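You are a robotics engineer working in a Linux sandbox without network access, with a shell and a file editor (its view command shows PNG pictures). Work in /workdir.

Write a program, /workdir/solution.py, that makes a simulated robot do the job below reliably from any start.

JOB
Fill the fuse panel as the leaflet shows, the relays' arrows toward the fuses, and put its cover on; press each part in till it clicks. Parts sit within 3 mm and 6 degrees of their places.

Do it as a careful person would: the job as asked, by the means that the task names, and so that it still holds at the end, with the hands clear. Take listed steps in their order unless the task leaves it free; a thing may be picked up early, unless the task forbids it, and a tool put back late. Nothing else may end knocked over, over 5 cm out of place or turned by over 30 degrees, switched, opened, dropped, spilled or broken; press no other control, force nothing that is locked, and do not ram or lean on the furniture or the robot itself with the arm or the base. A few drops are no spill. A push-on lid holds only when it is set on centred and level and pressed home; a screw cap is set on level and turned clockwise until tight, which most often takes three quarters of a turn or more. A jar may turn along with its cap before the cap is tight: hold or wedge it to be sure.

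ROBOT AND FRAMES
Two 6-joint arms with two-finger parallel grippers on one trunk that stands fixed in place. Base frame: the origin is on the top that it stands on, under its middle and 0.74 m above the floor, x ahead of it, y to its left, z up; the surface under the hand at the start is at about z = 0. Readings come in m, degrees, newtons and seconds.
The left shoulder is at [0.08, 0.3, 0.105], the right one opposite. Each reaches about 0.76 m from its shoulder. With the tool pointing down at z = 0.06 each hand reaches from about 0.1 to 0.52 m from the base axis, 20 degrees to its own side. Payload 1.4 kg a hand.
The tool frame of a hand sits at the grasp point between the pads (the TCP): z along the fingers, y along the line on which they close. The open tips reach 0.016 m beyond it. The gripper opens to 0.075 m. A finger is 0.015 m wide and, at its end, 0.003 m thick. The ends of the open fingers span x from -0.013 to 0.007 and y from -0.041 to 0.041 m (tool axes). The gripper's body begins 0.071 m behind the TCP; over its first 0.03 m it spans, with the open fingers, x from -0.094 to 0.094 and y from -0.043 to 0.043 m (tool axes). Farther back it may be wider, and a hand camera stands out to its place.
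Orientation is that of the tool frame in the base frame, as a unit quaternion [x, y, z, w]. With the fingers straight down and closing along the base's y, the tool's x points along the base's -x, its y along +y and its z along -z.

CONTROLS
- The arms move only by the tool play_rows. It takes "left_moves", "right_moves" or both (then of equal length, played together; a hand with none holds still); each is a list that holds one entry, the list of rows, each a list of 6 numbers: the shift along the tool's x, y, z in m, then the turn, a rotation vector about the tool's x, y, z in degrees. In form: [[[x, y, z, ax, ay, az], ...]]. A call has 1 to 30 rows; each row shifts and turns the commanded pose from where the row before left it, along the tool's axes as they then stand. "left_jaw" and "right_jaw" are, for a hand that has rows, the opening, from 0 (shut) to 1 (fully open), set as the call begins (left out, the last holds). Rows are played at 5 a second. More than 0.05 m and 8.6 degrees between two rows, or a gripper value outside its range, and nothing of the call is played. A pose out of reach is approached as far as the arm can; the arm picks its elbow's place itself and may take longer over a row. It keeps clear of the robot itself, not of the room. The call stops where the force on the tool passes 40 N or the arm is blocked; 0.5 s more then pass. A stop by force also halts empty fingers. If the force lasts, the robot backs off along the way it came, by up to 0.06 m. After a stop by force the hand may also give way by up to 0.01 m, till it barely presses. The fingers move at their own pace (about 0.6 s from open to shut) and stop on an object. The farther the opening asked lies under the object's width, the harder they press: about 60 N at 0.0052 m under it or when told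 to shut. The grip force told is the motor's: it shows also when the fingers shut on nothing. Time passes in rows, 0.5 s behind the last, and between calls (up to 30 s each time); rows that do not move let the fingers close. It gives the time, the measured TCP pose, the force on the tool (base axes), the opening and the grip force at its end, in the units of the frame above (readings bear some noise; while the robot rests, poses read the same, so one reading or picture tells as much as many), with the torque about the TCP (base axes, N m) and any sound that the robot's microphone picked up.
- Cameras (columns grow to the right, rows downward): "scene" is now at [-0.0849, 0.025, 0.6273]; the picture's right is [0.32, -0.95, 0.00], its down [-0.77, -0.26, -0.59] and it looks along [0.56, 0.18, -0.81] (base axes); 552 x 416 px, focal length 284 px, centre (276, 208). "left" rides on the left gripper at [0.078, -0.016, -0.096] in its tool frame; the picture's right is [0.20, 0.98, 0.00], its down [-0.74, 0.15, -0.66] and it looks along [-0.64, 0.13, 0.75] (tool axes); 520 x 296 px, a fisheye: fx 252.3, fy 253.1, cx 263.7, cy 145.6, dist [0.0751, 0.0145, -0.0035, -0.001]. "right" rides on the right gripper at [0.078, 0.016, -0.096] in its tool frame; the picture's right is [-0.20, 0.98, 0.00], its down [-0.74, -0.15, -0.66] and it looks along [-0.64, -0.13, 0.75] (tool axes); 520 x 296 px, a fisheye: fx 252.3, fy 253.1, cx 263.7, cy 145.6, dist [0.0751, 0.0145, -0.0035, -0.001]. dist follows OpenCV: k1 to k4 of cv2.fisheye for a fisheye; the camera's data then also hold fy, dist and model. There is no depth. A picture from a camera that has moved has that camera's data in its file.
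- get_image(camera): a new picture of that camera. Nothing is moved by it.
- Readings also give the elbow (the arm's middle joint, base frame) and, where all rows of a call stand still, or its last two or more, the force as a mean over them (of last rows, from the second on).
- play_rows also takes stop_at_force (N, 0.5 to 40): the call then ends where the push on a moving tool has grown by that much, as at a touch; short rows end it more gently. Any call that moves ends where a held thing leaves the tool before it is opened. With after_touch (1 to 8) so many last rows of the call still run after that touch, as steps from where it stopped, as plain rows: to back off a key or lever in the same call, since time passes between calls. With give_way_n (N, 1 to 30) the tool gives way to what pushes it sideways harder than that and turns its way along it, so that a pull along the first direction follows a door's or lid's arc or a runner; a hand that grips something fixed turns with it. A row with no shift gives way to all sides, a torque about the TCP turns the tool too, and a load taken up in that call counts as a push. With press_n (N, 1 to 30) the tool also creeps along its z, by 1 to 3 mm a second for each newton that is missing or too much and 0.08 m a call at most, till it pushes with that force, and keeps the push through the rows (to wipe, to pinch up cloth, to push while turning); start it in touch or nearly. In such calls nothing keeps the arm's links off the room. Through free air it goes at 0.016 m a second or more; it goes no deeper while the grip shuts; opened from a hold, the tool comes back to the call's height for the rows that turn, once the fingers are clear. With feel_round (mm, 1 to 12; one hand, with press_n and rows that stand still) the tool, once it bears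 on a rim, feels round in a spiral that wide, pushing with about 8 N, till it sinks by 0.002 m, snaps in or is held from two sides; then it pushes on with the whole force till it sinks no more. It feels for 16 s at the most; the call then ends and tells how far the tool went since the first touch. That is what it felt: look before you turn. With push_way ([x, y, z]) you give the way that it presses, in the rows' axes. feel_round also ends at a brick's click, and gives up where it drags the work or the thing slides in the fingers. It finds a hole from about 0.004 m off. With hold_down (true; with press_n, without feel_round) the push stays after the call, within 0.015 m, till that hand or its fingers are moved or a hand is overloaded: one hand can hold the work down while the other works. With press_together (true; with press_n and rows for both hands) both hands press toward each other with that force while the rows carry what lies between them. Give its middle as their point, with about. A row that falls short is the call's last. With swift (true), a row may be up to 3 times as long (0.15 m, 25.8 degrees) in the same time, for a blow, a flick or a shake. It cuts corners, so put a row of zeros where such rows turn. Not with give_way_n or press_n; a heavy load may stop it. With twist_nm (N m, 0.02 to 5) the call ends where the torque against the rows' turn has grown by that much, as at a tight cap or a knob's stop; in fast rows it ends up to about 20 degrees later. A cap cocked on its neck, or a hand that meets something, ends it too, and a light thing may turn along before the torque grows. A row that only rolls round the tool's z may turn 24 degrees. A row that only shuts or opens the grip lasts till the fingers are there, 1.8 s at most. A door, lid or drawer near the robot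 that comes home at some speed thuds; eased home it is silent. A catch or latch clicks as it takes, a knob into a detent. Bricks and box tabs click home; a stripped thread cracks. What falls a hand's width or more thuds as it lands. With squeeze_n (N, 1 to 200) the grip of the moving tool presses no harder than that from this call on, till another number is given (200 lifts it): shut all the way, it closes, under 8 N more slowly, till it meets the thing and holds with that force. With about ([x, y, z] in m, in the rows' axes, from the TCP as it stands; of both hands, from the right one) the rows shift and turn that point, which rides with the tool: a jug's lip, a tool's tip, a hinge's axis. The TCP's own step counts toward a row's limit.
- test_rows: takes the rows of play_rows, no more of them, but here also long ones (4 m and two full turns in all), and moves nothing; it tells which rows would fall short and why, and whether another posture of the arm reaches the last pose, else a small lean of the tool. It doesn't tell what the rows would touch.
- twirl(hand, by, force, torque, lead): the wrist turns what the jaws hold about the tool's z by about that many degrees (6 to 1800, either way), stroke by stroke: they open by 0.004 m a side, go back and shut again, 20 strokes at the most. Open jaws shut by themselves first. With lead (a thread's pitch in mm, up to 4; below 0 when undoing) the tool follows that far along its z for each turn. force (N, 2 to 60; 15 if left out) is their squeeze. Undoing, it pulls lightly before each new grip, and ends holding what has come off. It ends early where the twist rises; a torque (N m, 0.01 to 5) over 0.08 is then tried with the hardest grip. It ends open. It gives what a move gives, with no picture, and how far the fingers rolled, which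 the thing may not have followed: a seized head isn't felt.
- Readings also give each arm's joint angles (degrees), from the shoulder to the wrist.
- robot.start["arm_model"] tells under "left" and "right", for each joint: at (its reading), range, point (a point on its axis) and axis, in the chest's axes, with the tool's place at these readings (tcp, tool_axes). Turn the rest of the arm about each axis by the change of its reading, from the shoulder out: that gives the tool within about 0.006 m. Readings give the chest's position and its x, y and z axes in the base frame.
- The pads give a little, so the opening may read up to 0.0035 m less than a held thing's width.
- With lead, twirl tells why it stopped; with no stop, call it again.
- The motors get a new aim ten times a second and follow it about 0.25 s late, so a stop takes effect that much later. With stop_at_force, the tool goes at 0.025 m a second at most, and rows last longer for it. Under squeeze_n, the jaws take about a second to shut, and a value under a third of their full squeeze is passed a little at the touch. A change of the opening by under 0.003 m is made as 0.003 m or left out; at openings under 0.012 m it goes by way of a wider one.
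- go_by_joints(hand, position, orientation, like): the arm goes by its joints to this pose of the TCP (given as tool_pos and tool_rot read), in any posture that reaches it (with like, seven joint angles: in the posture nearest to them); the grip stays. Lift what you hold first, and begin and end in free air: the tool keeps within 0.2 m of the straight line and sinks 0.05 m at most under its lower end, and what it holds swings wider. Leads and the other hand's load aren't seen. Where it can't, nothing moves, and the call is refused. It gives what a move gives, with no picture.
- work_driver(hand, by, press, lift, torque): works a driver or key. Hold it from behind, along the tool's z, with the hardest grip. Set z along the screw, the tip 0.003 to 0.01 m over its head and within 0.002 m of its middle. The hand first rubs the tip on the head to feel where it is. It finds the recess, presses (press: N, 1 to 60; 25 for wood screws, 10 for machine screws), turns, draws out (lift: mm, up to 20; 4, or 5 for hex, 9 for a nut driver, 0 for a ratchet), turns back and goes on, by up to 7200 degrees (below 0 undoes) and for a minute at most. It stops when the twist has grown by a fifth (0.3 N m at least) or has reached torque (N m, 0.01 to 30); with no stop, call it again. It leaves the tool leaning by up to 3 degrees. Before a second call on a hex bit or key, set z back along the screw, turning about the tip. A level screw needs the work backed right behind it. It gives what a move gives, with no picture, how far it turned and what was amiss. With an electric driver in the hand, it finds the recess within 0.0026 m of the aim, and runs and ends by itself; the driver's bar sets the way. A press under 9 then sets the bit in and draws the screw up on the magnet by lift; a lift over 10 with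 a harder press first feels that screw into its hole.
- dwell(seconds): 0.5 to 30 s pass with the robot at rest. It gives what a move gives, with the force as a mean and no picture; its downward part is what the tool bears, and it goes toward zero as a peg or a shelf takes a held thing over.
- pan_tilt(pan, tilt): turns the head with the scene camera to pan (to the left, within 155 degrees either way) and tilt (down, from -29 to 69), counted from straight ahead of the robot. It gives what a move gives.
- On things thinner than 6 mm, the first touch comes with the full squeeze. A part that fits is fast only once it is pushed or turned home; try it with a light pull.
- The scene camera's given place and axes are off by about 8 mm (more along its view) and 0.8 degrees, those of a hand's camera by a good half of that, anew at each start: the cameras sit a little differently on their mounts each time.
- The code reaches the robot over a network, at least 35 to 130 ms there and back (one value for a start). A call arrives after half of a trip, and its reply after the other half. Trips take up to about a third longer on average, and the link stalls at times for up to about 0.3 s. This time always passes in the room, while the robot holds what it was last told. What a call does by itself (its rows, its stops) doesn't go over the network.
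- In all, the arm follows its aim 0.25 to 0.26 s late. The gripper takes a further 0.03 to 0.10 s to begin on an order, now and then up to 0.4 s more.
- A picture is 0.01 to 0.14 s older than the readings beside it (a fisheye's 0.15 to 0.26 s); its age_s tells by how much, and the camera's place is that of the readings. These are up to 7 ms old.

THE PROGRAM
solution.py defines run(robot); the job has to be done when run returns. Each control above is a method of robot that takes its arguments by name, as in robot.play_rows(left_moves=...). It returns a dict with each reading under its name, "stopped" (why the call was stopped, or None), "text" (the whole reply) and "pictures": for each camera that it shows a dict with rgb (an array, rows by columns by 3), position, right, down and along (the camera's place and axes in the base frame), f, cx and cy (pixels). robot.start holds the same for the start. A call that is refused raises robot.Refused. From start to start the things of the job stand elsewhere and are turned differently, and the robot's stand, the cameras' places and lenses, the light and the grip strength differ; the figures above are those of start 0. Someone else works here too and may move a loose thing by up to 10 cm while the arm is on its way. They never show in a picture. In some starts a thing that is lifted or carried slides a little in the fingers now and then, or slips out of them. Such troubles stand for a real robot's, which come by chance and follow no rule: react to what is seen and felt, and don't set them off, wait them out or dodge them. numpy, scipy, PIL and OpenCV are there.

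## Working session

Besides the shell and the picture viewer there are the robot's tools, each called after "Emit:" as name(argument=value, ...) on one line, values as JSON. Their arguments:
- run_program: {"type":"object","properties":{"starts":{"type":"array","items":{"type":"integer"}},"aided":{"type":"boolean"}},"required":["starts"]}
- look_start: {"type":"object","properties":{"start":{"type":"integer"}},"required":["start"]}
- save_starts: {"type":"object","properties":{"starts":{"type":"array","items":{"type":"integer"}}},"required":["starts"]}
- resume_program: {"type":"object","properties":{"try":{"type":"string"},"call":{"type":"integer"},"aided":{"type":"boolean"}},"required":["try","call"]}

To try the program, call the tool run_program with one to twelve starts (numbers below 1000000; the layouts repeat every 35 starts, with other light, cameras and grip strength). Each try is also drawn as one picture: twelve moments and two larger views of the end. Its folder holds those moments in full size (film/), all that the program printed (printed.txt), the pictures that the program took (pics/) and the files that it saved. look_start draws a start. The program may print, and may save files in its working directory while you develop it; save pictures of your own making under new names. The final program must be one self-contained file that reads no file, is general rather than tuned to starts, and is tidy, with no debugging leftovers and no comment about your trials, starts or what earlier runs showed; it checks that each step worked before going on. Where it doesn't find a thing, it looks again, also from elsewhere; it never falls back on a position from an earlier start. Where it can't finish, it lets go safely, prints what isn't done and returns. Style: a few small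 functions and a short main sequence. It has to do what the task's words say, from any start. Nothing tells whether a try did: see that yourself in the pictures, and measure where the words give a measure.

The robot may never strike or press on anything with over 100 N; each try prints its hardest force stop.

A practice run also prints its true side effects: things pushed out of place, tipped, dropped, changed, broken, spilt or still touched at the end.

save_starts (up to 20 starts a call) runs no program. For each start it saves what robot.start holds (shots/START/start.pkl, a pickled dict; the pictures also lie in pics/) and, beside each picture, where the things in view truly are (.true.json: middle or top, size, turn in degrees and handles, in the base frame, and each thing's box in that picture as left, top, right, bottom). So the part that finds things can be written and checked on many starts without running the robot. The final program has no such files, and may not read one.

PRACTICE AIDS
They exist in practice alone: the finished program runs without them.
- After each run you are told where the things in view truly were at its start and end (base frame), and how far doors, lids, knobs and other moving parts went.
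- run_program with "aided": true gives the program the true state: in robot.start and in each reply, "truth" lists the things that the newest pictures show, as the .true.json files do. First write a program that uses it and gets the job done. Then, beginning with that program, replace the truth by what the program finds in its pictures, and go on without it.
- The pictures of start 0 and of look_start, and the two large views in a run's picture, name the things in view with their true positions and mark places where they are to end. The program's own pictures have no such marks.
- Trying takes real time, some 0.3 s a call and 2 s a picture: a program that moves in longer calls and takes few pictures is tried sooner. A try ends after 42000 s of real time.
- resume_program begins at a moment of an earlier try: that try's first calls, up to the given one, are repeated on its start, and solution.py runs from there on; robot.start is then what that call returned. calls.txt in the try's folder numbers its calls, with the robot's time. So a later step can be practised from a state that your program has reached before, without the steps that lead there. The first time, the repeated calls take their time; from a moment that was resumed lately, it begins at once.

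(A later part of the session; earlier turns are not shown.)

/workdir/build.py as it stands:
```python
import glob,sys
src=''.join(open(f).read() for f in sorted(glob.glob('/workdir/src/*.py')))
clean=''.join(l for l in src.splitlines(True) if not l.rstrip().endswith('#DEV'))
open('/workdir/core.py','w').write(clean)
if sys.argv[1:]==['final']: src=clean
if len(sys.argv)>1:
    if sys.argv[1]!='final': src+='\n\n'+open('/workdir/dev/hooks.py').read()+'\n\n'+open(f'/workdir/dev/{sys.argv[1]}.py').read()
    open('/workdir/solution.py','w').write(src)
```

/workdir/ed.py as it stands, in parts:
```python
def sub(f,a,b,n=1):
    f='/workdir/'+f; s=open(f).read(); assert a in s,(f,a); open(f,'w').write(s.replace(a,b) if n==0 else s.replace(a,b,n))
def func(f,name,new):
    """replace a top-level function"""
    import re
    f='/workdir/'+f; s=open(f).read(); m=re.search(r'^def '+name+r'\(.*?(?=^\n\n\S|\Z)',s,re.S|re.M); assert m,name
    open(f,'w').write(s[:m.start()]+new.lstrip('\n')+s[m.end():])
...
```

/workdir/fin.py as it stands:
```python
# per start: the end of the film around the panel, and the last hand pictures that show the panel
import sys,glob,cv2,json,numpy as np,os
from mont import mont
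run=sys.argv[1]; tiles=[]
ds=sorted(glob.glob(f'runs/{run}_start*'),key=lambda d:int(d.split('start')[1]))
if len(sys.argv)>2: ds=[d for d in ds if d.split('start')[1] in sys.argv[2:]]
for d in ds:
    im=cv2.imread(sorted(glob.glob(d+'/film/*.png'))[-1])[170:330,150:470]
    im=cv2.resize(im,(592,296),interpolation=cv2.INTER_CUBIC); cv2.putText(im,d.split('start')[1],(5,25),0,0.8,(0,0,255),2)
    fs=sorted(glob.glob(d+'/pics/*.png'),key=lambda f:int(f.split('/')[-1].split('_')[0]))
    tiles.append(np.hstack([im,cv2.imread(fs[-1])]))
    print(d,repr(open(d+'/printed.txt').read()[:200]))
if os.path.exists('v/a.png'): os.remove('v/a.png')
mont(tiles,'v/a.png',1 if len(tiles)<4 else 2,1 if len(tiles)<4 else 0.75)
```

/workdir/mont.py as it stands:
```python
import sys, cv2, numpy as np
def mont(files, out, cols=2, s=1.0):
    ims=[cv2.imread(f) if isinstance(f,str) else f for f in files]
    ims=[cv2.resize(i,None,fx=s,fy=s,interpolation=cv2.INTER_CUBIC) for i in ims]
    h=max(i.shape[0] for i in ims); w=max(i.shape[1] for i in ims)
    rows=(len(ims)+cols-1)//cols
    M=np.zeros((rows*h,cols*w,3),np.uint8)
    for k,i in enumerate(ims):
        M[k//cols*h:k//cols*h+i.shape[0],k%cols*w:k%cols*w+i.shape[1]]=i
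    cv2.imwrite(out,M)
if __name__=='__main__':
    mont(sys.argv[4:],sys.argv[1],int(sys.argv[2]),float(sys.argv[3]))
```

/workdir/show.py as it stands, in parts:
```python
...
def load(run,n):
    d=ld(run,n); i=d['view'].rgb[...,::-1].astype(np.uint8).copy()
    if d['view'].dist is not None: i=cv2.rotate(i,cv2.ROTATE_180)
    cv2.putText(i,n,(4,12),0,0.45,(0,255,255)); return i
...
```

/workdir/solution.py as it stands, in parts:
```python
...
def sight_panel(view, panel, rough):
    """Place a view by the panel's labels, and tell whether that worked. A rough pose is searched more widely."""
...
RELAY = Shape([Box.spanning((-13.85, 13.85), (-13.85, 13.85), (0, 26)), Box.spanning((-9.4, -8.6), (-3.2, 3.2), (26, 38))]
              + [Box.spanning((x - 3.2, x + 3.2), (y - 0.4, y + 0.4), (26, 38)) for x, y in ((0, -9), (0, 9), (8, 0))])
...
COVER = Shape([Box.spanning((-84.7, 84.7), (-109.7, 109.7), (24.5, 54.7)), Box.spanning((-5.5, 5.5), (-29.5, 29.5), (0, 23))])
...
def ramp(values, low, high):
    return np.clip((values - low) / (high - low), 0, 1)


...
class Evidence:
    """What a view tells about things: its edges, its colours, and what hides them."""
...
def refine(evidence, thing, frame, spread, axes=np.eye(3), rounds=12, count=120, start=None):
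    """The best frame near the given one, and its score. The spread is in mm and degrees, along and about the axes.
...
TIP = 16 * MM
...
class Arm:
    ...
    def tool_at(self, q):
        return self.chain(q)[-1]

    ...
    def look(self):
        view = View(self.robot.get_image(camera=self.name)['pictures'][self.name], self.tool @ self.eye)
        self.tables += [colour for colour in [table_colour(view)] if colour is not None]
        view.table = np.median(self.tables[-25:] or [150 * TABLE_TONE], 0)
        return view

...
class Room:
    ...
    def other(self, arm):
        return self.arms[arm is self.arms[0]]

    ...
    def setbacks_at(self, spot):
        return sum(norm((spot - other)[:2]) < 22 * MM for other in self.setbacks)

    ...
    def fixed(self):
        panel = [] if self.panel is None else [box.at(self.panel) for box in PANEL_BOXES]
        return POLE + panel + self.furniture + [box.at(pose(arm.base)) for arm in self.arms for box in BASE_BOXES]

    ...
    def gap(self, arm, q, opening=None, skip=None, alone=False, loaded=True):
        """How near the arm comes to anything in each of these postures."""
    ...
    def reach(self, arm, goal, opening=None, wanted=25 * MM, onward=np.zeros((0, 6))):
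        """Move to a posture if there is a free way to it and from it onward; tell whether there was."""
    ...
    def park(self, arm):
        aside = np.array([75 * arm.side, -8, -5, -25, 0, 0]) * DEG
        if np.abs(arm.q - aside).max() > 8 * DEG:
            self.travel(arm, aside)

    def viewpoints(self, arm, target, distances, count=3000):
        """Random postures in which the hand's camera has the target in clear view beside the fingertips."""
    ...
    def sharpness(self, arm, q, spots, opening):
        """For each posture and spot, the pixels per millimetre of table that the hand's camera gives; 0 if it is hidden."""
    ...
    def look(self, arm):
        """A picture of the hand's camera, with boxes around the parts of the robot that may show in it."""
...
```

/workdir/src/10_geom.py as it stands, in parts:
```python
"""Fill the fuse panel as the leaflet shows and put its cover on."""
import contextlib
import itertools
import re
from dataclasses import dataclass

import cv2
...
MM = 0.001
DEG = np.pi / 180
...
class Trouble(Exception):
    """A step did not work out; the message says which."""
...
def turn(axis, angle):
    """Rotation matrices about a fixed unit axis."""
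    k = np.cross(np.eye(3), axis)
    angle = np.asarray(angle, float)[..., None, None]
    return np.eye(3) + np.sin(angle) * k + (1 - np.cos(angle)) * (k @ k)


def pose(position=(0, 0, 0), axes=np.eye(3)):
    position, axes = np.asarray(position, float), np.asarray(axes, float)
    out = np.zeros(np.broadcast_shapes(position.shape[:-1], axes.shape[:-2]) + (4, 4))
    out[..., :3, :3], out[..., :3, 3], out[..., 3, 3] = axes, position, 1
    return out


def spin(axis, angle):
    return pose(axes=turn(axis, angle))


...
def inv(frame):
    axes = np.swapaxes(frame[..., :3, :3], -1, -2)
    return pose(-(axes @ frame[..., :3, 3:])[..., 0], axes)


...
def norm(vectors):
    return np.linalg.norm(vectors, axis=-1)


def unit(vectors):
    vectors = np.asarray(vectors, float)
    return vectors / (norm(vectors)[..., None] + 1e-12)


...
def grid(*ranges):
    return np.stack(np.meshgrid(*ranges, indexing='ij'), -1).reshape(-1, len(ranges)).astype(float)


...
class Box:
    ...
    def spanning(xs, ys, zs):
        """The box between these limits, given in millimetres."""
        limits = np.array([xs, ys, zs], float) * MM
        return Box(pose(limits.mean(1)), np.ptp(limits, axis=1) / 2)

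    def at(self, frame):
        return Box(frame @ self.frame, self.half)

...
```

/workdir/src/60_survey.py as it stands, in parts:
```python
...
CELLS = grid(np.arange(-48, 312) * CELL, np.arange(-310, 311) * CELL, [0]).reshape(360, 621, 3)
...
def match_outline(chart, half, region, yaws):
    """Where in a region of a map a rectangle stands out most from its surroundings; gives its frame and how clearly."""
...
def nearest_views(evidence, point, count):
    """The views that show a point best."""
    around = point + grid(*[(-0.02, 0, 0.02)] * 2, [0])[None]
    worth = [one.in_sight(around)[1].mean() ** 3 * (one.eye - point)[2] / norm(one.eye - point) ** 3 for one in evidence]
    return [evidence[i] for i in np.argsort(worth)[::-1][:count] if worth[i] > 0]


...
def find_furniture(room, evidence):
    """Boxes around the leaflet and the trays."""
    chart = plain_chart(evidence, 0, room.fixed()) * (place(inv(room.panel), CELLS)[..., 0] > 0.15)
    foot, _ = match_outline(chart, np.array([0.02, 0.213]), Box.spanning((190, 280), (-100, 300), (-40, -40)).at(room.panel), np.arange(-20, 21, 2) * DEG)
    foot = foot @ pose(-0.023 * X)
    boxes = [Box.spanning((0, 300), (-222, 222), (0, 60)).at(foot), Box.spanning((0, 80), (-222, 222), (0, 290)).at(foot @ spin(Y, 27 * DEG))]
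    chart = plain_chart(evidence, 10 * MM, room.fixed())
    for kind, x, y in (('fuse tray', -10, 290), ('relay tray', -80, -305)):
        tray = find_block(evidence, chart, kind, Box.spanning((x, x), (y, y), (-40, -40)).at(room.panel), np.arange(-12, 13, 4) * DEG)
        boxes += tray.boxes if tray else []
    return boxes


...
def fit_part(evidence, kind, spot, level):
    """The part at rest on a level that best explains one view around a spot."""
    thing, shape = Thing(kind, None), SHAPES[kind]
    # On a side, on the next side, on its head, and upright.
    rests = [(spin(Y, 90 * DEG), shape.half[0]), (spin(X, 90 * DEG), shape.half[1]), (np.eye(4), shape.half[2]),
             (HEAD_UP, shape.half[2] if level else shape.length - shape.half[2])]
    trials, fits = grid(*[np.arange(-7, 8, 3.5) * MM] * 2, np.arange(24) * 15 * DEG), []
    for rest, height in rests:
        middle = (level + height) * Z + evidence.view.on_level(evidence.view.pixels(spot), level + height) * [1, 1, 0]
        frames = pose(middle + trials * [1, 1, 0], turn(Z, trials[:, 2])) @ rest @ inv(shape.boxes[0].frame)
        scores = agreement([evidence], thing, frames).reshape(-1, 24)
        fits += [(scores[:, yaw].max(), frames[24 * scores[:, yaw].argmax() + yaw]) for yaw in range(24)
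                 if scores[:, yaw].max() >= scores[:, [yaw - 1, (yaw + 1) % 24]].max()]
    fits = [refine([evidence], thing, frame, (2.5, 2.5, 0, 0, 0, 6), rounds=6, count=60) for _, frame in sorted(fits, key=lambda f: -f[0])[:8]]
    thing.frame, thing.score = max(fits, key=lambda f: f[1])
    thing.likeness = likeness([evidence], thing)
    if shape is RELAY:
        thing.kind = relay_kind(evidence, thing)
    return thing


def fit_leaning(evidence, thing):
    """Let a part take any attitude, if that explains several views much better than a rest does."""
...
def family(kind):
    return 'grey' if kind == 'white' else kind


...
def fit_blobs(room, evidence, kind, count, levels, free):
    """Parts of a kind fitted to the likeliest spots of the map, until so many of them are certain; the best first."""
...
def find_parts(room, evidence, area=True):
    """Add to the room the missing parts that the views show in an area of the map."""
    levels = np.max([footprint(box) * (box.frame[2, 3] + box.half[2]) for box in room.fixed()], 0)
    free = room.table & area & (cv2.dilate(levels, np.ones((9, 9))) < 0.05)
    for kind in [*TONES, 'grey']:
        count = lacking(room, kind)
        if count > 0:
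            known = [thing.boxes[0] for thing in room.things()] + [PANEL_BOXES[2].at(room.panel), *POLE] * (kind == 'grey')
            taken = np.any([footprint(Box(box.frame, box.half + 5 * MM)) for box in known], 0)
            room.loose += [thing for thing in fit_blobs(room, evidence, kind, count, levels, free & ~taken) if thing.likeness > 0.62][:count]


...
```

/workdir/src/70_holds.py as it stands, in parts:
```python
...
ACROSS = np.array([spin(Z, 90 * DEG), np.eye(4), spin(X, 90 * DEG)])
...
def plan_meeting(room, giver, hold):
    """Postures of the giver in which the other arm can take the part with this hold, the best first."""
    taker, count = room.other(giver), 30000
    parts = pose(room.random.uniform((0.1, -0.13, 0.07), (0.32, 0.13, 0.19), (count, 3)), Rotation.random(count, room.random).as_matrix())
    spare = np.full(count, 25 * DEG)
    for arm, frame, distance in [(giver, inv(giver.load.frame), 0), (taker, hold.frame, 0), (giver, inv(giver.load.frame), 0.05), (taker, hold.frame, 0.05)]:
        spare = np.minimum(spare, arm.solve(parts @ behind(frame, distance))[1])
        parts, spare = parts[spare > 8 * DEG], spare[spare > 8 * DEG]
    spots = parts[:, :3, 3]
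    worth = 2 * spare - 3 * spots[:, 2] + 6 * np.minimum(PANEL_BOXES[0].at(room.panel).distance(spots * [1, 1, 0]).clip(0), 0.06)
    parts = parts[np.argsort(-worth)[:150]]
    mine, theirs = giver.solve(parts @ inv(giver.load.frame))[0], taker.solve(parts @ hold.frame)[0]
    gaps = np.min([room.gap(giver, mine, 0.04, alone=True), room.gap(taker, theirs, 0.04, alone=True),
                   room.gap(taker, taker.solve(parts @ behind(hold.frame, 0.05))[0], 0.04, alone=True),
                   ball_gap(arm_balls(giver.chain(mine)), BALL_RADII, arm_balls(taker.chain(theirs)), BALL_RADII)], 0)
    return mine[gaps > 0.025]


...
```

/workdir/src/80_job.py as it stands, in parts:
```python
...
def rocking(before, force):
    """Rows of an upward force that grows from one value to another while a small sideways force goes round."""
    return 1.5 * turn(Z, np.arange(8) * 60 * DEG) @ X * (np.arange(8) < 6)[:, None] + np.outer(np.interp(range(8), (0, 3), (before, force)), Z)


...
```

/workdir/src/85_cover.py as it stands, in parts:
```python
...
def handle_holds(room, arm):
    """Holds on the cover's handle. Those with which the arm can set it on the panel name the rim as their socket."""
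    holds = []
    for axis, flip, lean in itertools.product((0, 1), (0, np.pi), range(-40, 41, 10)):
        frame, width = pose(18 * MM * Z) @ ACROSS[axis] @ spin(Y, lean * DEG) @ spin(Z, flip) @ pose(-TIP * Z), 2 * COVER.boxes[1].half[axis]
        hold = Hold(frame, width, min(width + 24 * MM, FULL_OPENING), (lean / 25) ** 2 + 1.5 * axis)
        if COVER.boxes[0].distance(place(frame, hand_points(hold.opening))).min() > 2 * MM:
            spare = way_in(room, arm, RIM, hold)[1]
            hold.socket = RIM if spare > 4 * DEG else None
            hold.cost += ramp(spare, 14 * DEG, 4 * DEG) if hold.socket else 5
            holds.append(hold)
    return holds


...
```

```bash
cd /workdir && cat > e.py <<'E'
from ed import *
sub('src/10_geom.py','"""Fill the fuse panel as the leaflet shows and put its cover on."""','''"""Fill the fuse panel as the leaflet shows and put its cover on.

Both arms are first calibrated against the ratings printed on the panel, and the table is mapped with the hands' cameras.
Then, row by row, one hand picks a part, the other takes it over by its head, feels it into its socket and presses it
till it clicks. The cover comes last. A step that fails is cleared up and tried again; the main sequence is at the end.
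"""''')
f='src/60_survey.py'
sub(f,'''    foot, _ = match_outline(chart, np.array([0.02, 0.213]), Box.spanning((190, 280), (-100, 300), (-40, -40)).at(room.panel), np.arange(-20, 21, 2) * DEG)
    foot = foot @ pose(-0.023 * X)
    boxes = [Box.spanning((0, 300), (-222, 222), (0, 60)).at(foot), Box''','''    region = Box.spanning((190, 280), (-100, 300), (-40, -40)).at(room.panel)
    foot = match_outline(chart, np.array([0.02, 0.213]), region, np.arange(-20, 21, 2) * DEG)[0] @ pose(-0.023 * X)
    boxes = [Box.spanning((0, 300), (-222, 222), (0, 60)).at(foot),
             Box''')
sub(f,'''    fits = [refine([evidence], thing, frame, (2.5, 2.5, 0, 0, 0, 6), rounds=6, count=60) for _, frame in sorted(fits, key=lambda f: -f[0])[:8]]
''','''    fits.sort(key=lambda f: -f[0])
    fits = [refine([evidence], thing, frame, (2.5, 2.5, 0, 0, 0, 6), rounds=6, count=60) for _, frame in fits[:8]]
''')
sub(f,'''            room.loose += [thing for thing in fit_blobs(room, evidence, kind, count, levels, free & ~taken) if thing.likeness > 0.62][:count]
''','''            fits = fit_blobs(room, evidence, kind, count, levels, free & ~taken)
            room.loose += [thing for thing in fits if thing.likeness > 0.62][:count]
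''')
func(f,'inspect','''
def close_viewpoints(room, arm, spot):
    """Postures for a close look at a spot, and how good a view each gives."""
    for farthest, wanted in ((0.2, 0.025), (0.35, 0.025), (0.25, 0.015), (0.4, 0.01)):
        choices = room.viewpoints(arm, spot, (0.14, farthest), 5000)[:500]
        choices = choices[room.gap(arm, choices, 0) > wanted]
        if len(choices) > 8:
            sharp = room.sharpness(arm, choices, spot + grid(*[(-0.018, 0, 0.018)] * 2, [0.008]), 0)
            return choices, 4 * (sharp > 0).mean(1) + sharp.max(1) - 0.1 * norm(choices - arm.q)
    raise Trouble('there is no view of a part')


def find_anew(room, evidence, thing, spot):
    """Replace a part and its neighbours by what close views show around its spot. Gives the parts that may be it."""
    shown = [other for other in room.loose if other is thing
             or other.shape is not COVER and norm(other.middle - spot) < 0.06 and nearest_views(evidence, other.middle, 1)]
    room.loose = [other for other in room.loose if other not in shown]
    find_parts(room, evidence, norm(CELLS - spot) < 0.07)
    room.loose += [other for other in shown if norm(other.middle - spot) > 0.02 and other is not thing
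                   and not any(norm(new.middle - other.middle) < 0.02 for new in room.loose)]
    return [other for other in room.loose if family(other.kind) == family(thing.kind) and norm((other.middle - spot)[:2]) < 0.025]


def inspect(room, thing):
    """Look closely at a part and its neighbours. Gives the part as it is seen now, or None if it is not there."""
    spot, thorough = thing.middle, room.setbacks_at(thing.middle) > 0
    arm = min(room.arms, key=lambda one: norm(one.base - spot))
    room.park(room.other(arm))
    choices, worth = close_viewpoints(room, arm, spot)
    bearings, evidence = unit((arm.tool_at(choices) @ arm.eye)[:, :3, 3] - spot), []
    for _ in range(8):
        best = worth.argmax()
        reached = room.reach(arm, choices[best], 0, 0.02)
        worth -= 2 * ramp(bearings @ bearings[best], 0.8 if reached else 0.97, 1)
        if not reached:
            continue
        view = room.look(arm)
        if thorough:
            sight_panel(view, room.panel, False)
        screens = [*room.seated.values(), *(other for other in room.loose if norm(other.middle - spot) > 0.06)]
        evidence.append(Evidence(view, room.fixed() + [box for other in screens for box in other.boxes]))
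        near = find_anew(room, evidence, thing, spot)
        thing = min(near, key=lambda other: norm(other.middle - spot), default=thing)
        if len(evidence) == 3 or near and not thorough and thing.likeness > (0.8 if thing.shape is RELAY else 1):
            break
    if thing not in room.loose:
        return None
    if len(evidence) > 1:
        fit_leaning(evidence, thing)
    return thing
''')
sub('src/70_holds.py','''    for arm, frame, distance in [(giver, inv(giver.load.frame), 0), (taker, hold.frame, 0), (giver, inv(giver.load.frame), 0.05), (taker, hold.frame, 0.05)]:''','''    for distance, (arm, frame) in itertools.product((0, 0.05), [(giver, inv(giver.load.frame)), (taker, hold.frame)]):''')
sub('src/80_job.py','''    return 1.5 * turn(Z, np.arange(8) * 60 * DEG) @ X * (np.arange(8) < 6)[:, None] + np.outer(np.interp(range(8), (0, 3), (before, force)), Z)''','''    rows = np.arange(8)
    return 1.5 * turn(Z, rows * 60 * DEG) @ X * (rows < 6)[:, None] + np.outer(np.interp(rows, (0, 3), (before, force)), Z)''')
sub('src/85_cover.py','''        frame, width = pose(18 * MM * Z) @ ACROSS[axis] @ spin(Y, lean * DEG) @ spin(Z, flip) @ pose(-TIP * Z), 2 * COVER.boxes[1].half[axis]
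''','''        frame = pose(18 * MM * Z) @ ACROSS[axis] @ spin(Y, lean * DEG) @ spin(Z, flip) @ pose(-TIP * Z)
        width = 2 * COVER.boxes[1].half[axis]
''')
E
python3 e.py; python3 build.py final; python3 lint.py; grep -n -i -e 'open(' -e 'log(' -e pickle -e 'DEV' -e 'truth' solution.py; grep -n '#' solution.py | grep -v -e '# ----' | cut -c1-150; cp -r src src_058; cp solution.py final_058.py
```

```text
cover_up {'row'}
unused const _
unused const _
undefined {'itertools', 'Rotation', 'dataclass', 're', 'cv2', 'contextlib', 'np'}
attrs set()
long lines 0 140
385:    red, green, blue = np.log(colours + 1).T
408:        tones = np.log(cv2.GaussianBlur(np.float32(view.rgb), (0, 0), 0.7) + 15)
1636:    heads = np.log(5 + np.array([view.flatten(view.rgb, frame, (11 * MM, 11 * MM), 0.5 * MM) for frame in frames]).clip(0))
199:# The leaflet's rows in the order of its steps, each from left to right.
213:# The panel's frame lies on its top amid the middle row, with x toward the relays and y to the left.
330:# A part's frame lies in the middle of its head, with z toward the blades. A relay's arrow points along x.
335:# Points of a relay's arrow, for each of the four ways that it may point.
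518:# What is to be learnt of an arm: joint offsets, sag, joint scale errors, and the shifts of its camera and its base.
738:            # The jolt of a part that snaps home may stop the arm.
779:# Sections of a finger in millimetres: z, then its span along x and its thickness.
786:# The panel's body, its screw ears, its plug and the cable to the plug.
816:# Balls that cover the links: the joint that carries them, their place and their radius.
1127:    # On a side, on the next side, on its head, and upright.
1204:            # The ribs of a tray look much like a relay.
1297:# Tool axes, in a part's frame, for fingers that close along its x, y or z.
1334:        # A nearly straight elbow is too stiff to feel the way in.
1381:        # A finger may get wedged between a relay's blades.
1579:    # A flat fuse is safest to take with the fingertips brushing the table.
1692:        # The arms never agree exactly about a place, so only the arrow's side is news to the giver.
1855:        # Something may lie in the socket's way.
1947:    # At each stage: the shift toward the corner and downward (mm), the dip (degrees), the pull and the push (N).
1973:        # The cover rests level on the lip, which tells how it sits in the fingers.
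2013:    # Until they are seen, the leaflet and the cover get a wide berth.
```

Emit:
run_program(starts=[129,130,131,132,133,134])

```text
start 129: the program ran to its end; ended at 2894 s after 2065 calls; force stops 2, the hardest at 49 N; side effects: none; picture: runs/058_start129/film.png
truly, at the start (base frame, m): fifty amp fuse middle [0.417, 0.181, 0.005], turned 134.0 degrees; thirty amp fuse middle [0.48, 0.265, 0.005], turned 2.0 degrees; twenty amp fuse middle [0.192, -0.091, 0.005], turned -79.0 degrees; sixty amp fuse middle [0.066, 0.069, 0.005], turned -107.0 degrees; forty amp fuse middle [0.479, 0.168, 0.005], turned 130.0 degrees; thirty amp fuse middle [0.496, 0.411, 0.005], turned 9.0 degrees; twenty amp fuse middle [0.09, 0.164, 0.005], turned 141.0 degrees; sixty amp fuse middle [0.136, 0.012, 0.005], turned -10.0 degrees; fifty amp fuse middle [0.277, 0.098, 0.005], turned 158.0 degrees; twenty amp fuse middle [0.183, 0.104, 0.005], turned 56.0 degrees; forty amp fuse middle [0.359, 0.393, 0.005], turned 31.0 degrees; thirty amp fuse middle [0.403, 0.102, 0.005], turned -30.0 degrees; grey relay middle [0.457, -0.154, 0.014], turned 89.0 degrees; white relay middle [0.205, 0.027, 0.014], turned 82.0 degrees; grey relay middle [0.129, -0.241, 0.014], turned 11.0 degrees; white relay middle [0.206, -0.186, 0.014], turned 12.0 degrees
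truly, at the end (base frame, m): fifty amp fuse middle [0.279, -0.035, 0.038], turned 90.0 degrees; thirty amp fuse middle [0.331, -0.005, 0.038], turned 90.0 degrees; twenty amp fuse middle [0.331, -0.035, 0.038], turned 90.0 degrees; sixty amp fuse middle [0.279, -0.005, 0.039], turned 90.0 degrees; forty amp fuse middle [0.331, -0.095, 0.039], turned 90.0 degrees; thirty amp fuse middle [0.279, -0.125, 0.039], turned 90.0 degrees; twenty amp fuse middle [0.279, 0.025, 0.039], turned 90.0 degrees; sixty amp fuse middle [0.331, -0.065, 0.038], turned 90.0 degrees; fifty amp fuse middle [0.331, 0.025, 0.039], turned 90.0 degrees; twenty amp fuse middle [0.279, -0.065, 0.039], turned 90.0 degrees; forty amp fuse middle [0.279, -0.095, 0.038], turned 90.0 degrees; thirty amp fuse middle [0.331, -0.125, 0.039], turned 90.0 degrees; grey relay middle [0.383, 0.034, 0.041], turned -90.0 degrees; white relay middle [0.383, -0.134, 0.041], turned -89.0 degrees; grey relay middle [0.383, -0.05, 0.042], turned -90.0 degrees; grey relay middle [0.383, -0.092, 0.041], turned -90.0 degrees

start 130: the program ran to its end; ended at 2790 s after 1755 calls; force stops 2, the hardest at 44 N; side effects: none; picture: runs/058_start130/film.png
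truly, at the start (base frame, m): fifty amp fuse middle [0.234, -0.024, 0.005], turned 103.0 degrees; thirty amp fuse middle [0.393, 0.0, 0.005], turned 37.0 degrees; twenty amp fuse middle [0.554, 0.234, 0.005], turned -48.0 degrees; sixty amp fuse middle [0.455, -0.265, 0.005], turned -84.0 degrees; forty amp fuse middle [0.449, 0.2, 0.005], turned 33.0 degrees; thirty amp fuse middle [0.482, 0.022, 0.005], turned 124.0 degrees; twenty amp fuse middle [0.477, -0.166, 0.005], turned -177.0 degrees; sixty amp fuse middle [0.476, -0.107, 0.005], turned 43.0 degrees; fifty amp fuse middle [0.319, -0.017, 0.011], turned 136.0 degrees; twenty amp fuse middle [0.417, 0.099, 0.005], turned 154.0 degrees; forty amp fuse middle [0.423, 0.301, 0.005], turned -115.0 degrees; thirty amp fuse middle [0.195, 0.031, 0.005], turned 118.0 degrees; grey relay middle [0.071, -0.465, 0.014], turned 136.0 degrees; white relay middle [0.175, -0.093, 0.014], turned 171.0 degrees; grey relay middle [0.159, -0.284, 0.014], turned 19.0 degrees; grey relay middle [0.293, -0.619, 0.014], turned 8.0 degrees
truly, at the end (base frame, m): fifty amp fuse middle [0.331, -0.075, 0.038], turned 90.0 degrees; thirty amp fuse middle [0.331, -0.105, 0.038], turned 90.0 degrees; twenty amp fuse middle [0.331, -0.135, 0.039], turned 90.0 degrees; sixty amp fuse middle [0.279, -0.105, 0.038], turned -90.0 degrees; forty amp fuse middle [0.331, -0.195, 0.039], turned 90.0 degrees; thirty amp fuse middle [0.279, -0.225, 0.039], turned 90.0 degrees; twenty amp fuse middle [0.279, -0.075, 0.04], turned 90.0 degrees; sixty amp fuse middle [0.331, -0.165, 0.039], turned 90.0 degrees; fifty amp fuse middle [0.279, -0.135, 0.038], turned 90.0 degrees; twenty amp fuse middle [0.279, -0.165, 0.039], turned 90.0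 degrees; forty amp fuse middle [0.279, -0.195, 0.038], turned 90.0 degrees; thirty amp fuse middle [0.331, -0.225, 0.038], turned 90.0 degrees; grey relay middle [0.383, -0.066, 0.042], turned -91.0 degrees; white relay middle [0.383, -0.108, 0.042], turned -90.0 degrees; grey relay middle [0.383, -0.192, 0.042], turned -90.0 degrees; grey relay middle [0.383, -0.15, 0.042], turned -90.0 degrees

start 131: the program ran to its end; ended at 863 s after 327 calls; force stops 0; side effects: fp relay4 is still touched; picture: runs/058_start131/film.png
truly, at the start (base frame, m): fifty amp fuse middle [0.16, -0.016, 0.005], turned -70.0 degrees; thirty amp fuse middle [0.192, 0.041, 0.005], turned -15.0 degrees; twenty amp fuse middle [0.192, 0.296, 0.005], turned 157.0 degrees; sixty amp fuse middle [0.111, 0.125, 0.005], turned -123.0 degrees; forty amp fuse middle [0.486, 0.065, 0.005], turned -122.0 degrees; thirty amp fuse middle [0.496, 0.145, 0.005], turned 157.0 degrees; twenty amp fuse middle [0.471, -0.09, 0.005], turned -148.0 degrees; sixty amp fuse middle [0.355, 0.374, 0.005], turned -17.0 degrees; fifty amp fuse middle [0.371, 0.032, 0.005], turned 85.0 degrees; twenty amp fuse middle [0.179, -0.073, 0.005], turned -111.0 degrees; forty amp fuse middle [0.26, 0.047, 0.005], turned 170.0 degrees; thirty amp fuse middle [0.418, 0.09, 0.005], turned -1.0 degrees; grey relay middle [0.324, -0.459, 0.014], turned -35.0 degrees; grey relay middle [0.319, -0.311, 0.014], turned -26.0 degrees; white relay middle [0.152, -0.177, 0.014], turned 64.0 degrees; clear cover middle [0.541, -0.329, 0.028], turned -123.0 degrees
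truly, at the end (base frame, m): fifty amp fuse middle [0.16, -0.016, 0.005], turned -70.0 degrees; thirty amp fuse middle [0.192, 0.041, 0.005], turned -15.0 degrees; twenty amp fuse middle [0.192, 0.296, 0.005], turned 157.0 degrees; sixty amp fuse middle [0.111, 0.125, 0.005], turned -123.0 degrees; forty amp fuse middle [0.486, 0.065, 0.005], turned -122.0 degrees; thirty amp fuse middle [0.496, 0.145, 0.005], turned 157.0 degrees; twenty amp fuse middle [0.471, -0.09, 0.005], turned -148.0 degrees; sixty amp fuse middle [0.355, 0.374, 0.005], turned -17.0 degrees; fifty amp fuse middle [0.371, 0.032, 0.005], turned 85.0 degrees; twenty amp fuse middle [0.179, -0.073, 0.005], turned -111.0 degrees; forty amp fuse middle [0.26, 0.047, 0.005], turned 170.0 degrees; grey relay middle [0.324, -0.459, 0.014], turned -35.0 degrees; white relay middle [0.142, -0.344, 0.014], turned 169.0 degrees; grey relay middle [0.39, -0.302, 0.014], turned -24.0 degrees; grey relay middle [0.114, -0.085, 0.062], turned -152.0 degrees; white relay middle [0.152, -0.177, 0.014], turned 64.0 degrees
Not finished, as a part would not go into its place. Not in place: grey in row 1, white in row 1, grey in row 1, grey in row 1, white in row 1, red in row 2, green in row 2, yellow in row 2, blue in row 2, orange in row 2, green in row 2, yellow in row 3, blue in row 3, red in row 3, yellow in row 3, orange in row 3, green in row 3, the cover

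start 132: the program ran to its end; ended at 2786 s after 1678 calls; force stops 5, the hardest at 50 N; side effects: none; picture: runs/058_start132/film.png
truly, at the start (base frame, m): fifty amp fuse middle [0.329, 0.287, 0.005], turned 102.0 degrees; thirty amp fuse middle [0.014, 0.145, 0.005], turned 161.0 degrees; twenty amp fuse middle [0.099, 0.035, 0.005], turned 92.0 degrees; sixty amp fuse middle [0.267, 0.176, 0.005], turned -9.0 degrees; forty amp fuse middle [0.142, 0.205, 0.005], turned 92.0 degrees; thirty amp fuse middle [0.35, 0.172, 0.005], turned 17.0 degrees; twenty amp fuse middle [0.109, -0.018, 0.005], turned -26.0 degrees; sixty amp fuse middle [0.335, -0.052, 0.005], turned 23.0 degrees; fifty amp fuse middle [0.192, 0.432, 0.005], turned 152.0 degrees; twenty amp fuse middle [0.074, 0.137, 0.005], turned 82.0 degrees; forty amp fuse middle [0.379, 0.429, 0.005], turned -43.0 degrees; thirty amp fuse middle [0.334, 0.232, 0.005], turned -106.0 degrees; grey relay middle [0.218, -0.35, 0.014], turned -115.0 degrees; white relay middle [0.105, -0.121, 0.014], turned 102.0 degrees; grey relay middle [0.025, -0.138, 0.014], turned -155.0 degrees; grey relay middle [-0.04, -0.266, 0.014], turned -47.0 degrees
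truly, at the end (base frame, m): fifty amp fuse middle [0.231, 0.075, 0.039], turned -90.0 degrees; thirty amp fuse middle [0.231, -0.075, 0.038], turned 90.0 degrees; twenty amp fuse middle [0.179, 0.075, 0.039], turned 90.0 degrees; sixty amp fuse middle [0.231, -0.015, 0.038], turned 90.0 degrees; forty amp fuse middle [0.231, -0.045, 0.039], turned 90.0 degrees; thirty amp fuse middle [0.179, -0.075, 0.039], turned 90.0 degrees; sixty amp fuse middle [0.179, 0.045, 0.039], turned 90.0 degrees; fifty amp fuse middle [0.179, 0.015, 0.039], turned 90.0 degrees; twenty amp fuse middle [0.179, -0.015, 0.039], turned 90.0 degrees; forty amp fuse middle [0.179, -0.045, 0.038], turned 90.0 degrees; thirty amp fuse middle [0.231, 0.045, 0.038], turned 90.0 degrees; grey relay middle [0.283, 0.084, 0.042], turned -90.0 degrees; white relay middle [0.283, 0.042, 0.042], turned -90.0 degrees; grey relay middle [0.283, -0.042, 0.042], turned -90.0 degrees; grey relay middle [0.283, 0.0, 0.042], turned -90.0 degrees; white relay middle [0.283, -0.084, 0.042], turned -90.0 degrees

start 133: the program ran to its end; ended at 2913 s after 1823 calls; force stops 0; side effects: none; picture: runs/058_start133/film.png
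truly, at the start (base frame, m): fifty amp fuse middle [0.122, 0.465, 0.005], turned 21.0 degrees; thirty amp fuse middle [0.458, 0.534, 0.005], turned -159.0 degrees; twenty amp fuse middle [0.212, 0.568, 0.005], turned -135.0 degrees; sixty amp fuse middle [0.208, 0.228, 0.005], turned -127.0 degrees; forty amp fuse middle [0.468, 0.363, 0.005], turned 105.0 degrees; thirty amp fuse middle [0.402, 0.386, 0.005], turned -50.0 degrees; twenty amp fuse middle [0.478, 0.397, 0.005], turned 159.0 degrees; sixty amp fuse middle [0.245, 0.362, 0.005], turned -94.0 degrees; twenty amp fuse middle [0.471, 0.463, 0.005], turned 69.0 degrees; forty amp fuse middle [0.131, 0.178, 0.005], turned -86.0 degrees; thirty amp fuse middle [0.334, 0.673, 0.005], turned 102.0 degrees; grey relay middle [0.402, 0.068, 0.014], turned 130.0 degrees; white relay middle [0.173, 0.012, 0.014], turned -107.0 degrees; grey relay middle [0.113, -0.048, 0.014], turned -116.0 degrees; grey relay middle [0.206, 0.157, 0.014], turned 157.0 degrees; white relay middle [0.175, 0.091, 0.014], turned -97.0 degrees
truly, at the end (base frame, m): fifty amp fuse middle [0.279, 0.215, 0.039], turned 90.0 degrees; thirty amp fuse middle [0.331, 0.125, 0.039], turned 90.0 degrees; twenty amp fuse middle [0.279, 0.185, 0.039], turned 90.0 degrees; sixty amp fuse middle [0.331, 0.185, 0.039], turned -90.0 degrees; forty amp fuse middle [0.279, 0.155, 0.038], turned 90.0 degrees; thirty amp fuse middle [0.331, 0.245, 0.039], turned 90.0 degrees; twenty amp fuse middle [0.331, 0.215, 0.039], turned 90.0 degrees; sixty amp fuse middle [0.279, 0.245, 0.039], turned 90.0 degrees; fifty amp fuse middle [0.331, 0.275, 0.039], turned 90.0 degrees; twenty amp fuse middle [0.279, 0.275, 0.039], turned 90.0 degrees;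 forty amp fuse middle [0.331, 0.155, 0.038], turned 90.0 degrees; thirty amp fuse middle [0.279, 0.125, 0.039], turned 90.0 degrees; grey relay middle [0.383, 0.158, 0.042], turned -90.0 degrees; white relay middle [0.383, 0.242, 0.041], turned -90.0 degrees; grey relay middle [0.382, 0.2, 0.042], turned -90.0 degrees; grey relay middle [0.383, 0.284, 0.042], turned -90.0 degrees

start 134: the program ran to its end; ended at 2550 s after 1648 calls; force stops 0; side effects: none; picture: runs/058_start134/film.png
truly, at the start (base frame, m): fifty amp fuse middle [0.288, 0.431, 0.005], turned -92.0 degrees; thirty amp fuse middle [0.148, 0.153, 0.005], turned 144.0 degrees; twenty amp fuse middle [0.453, 0.207, 0.005], turned -55.0 degrees; sixty amp fuse middle [0.451, -0.079, 0.005], turned -135.0 degrees; forty amp fuse middle [0.495, 0.146, 0.005], turned 40.0 degrees; thirty amp fuse middle [0.147, 0.269, 0.005], turned 137.0 degrees; twenty amp fuse middle [0.468, -0.022, 0.005], turned 90.0 degrees; sixty amp fuse middle [0.326, 0.405, 0.005], turned 164.0 degrees; fifty amp fuse middle [0.159, 0.038, 0.005], turned 58.0 degrees; twenty amp fuse middle [0.485, 0.061, 0.005], turned -112.0 degrees; forty amp fuse middle [0.207, 0.13, 0.005], turned 160.0 degrees; thirty amp fuse middle [0.277, 0.146, 0.005], turned -171.0 degrees; grey relay middle [0.373, -0.171, 0.014], turned -34.0 degrees; white relay middle [0.258, -0.143, 0.014], turned -25.0 degrees; grey relay middle [0.476, -0.155, 0.014], turned -64.0 degrees; grey relay middle [0.103, -0.113, 0.014], turned 121.0 degrees
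truly, at the end (base frame, m): fifty amp fuse middle [0.279, 0.015, 0.039], turned -90.0 degrees; sixty amp fuse middle [0.279, 0.045, 0.039], turned 90.0 degrees; forty amp fuse middle [0.279, -0.045, 0.038], turned 90.0 degrees; thirty amp fuse middle [0.279, -0.075, 0.038], turned 90.0 degrees; twenty amp fuse middle [0.279, 0.075, 0.039], turned 90.0 degrees; fifty amp fuse middle [0.331, 0.075, 0.038], turned 90.0 degrees; twenty amp fuse middle [0.279, -0.015, 0.039], turned 90.0 degrees; forty amp fuse middle [0.331, -0.045, 0.039], turned 90.0 degrees; thirty amp fuse middle [0.331, -0.075, 0.039], turned 90.0 degrees; grey relay middle [0.383, 0.084, 0.041], turned -90.0 degrees; white relay middle [0.383, 0.042, 0.041], turned -90.0 degrees; grey relay middle [0.383, 0.0, 0.042], turned -90.0 degrees; grey relay middle [0.383, -0.042, 0.042], turned -90.0 degrees; white relay middle [0.383, -0.084, 0.042], turned -89.0 degrees; clear cover middle [0.326, 0.0, 0.068], turned -90.0 degrees
```

```bash
cd /workdir; python3 fin.py 058; cp v/a.png v/f058.png
```

```text
runs/058_start129 ''
runs/058_start130 ''
runs/058_start131 'Not finished, as a part would not go into its place. Not in place: grey in row 1, white in row 1, grey in row 1, grey in row 1, white in row 1, red in row 2, green in row 2, yellow in row 2, blue in r'
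runs/058_start132 ''
runs/058_start133 ''
runs/058_start134 ''
```

View /workdir/v/f058.png

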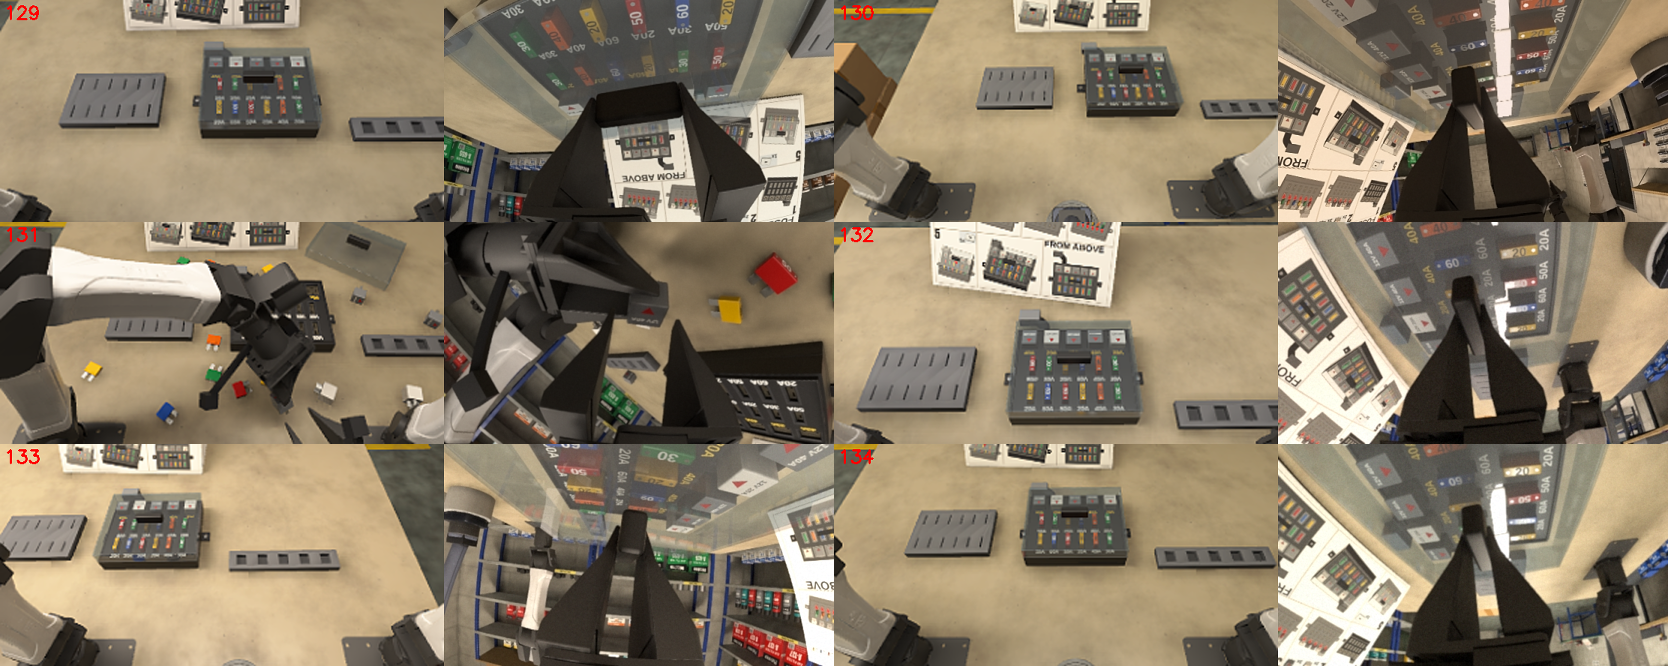

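```bash
cd /workdir && d=runs/058_start131; sed -n '262,327p' $d/calls.txt | awk '{printf "%s:%s:%s ", $1,int($2),substr($4,1,4)}'; echo; ls $d/pics | sort -n | tail -8 | tr '\n' ' '; cp $d/film/11* v/e131.png; mkdir -p keep131; cp $(ls $d/pics/* | sort -t/ -k4 -n | tail -8) keep131/
```

```text
262:414:play 263:414:go_b 264:414:get_ 265:416:play 266:417:play 267:418:play 268:419:play 269:422:play 270:423:play 271:425:play 272:427:go_b 273:427:test 274:432:play 275:432:get_ 276:433:go_b 277:433:test 278:440:play 279:441:go_b 280:441:get_ 281:442:go_b 282:442:test 283:449:play 284:455:go_b 285:455:test 286:462:play 287:467:play 288:467:get_ 289:469:go_b 290:469:test 291:475:play 292:475:go_b 293:476:get_ 294:477:play 295:479:play 296:480:play 297:481:play 298:482:play 299:482:get_ 300:484:play 301:486:play 302:487:play 303:489:play 304:508:play 305:525:play 306:543:go_b 307:543:test 308:545:play 309:565:play 310:583:play 311:602:play 312:620:play 313:639:go_b 314:639:test 315:640:play 316:658:play 317:676:play 318:694:play 319:713:play 320:732:play 321:750:play 322:768:play 323:787:play 324:808:play 325:825:play 326:844:play 327:862:play 
317_left.json 317_left.png 326_right.json 326_right.png 331_left.json 331_left.png 337_left.json 337_left.png 
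```

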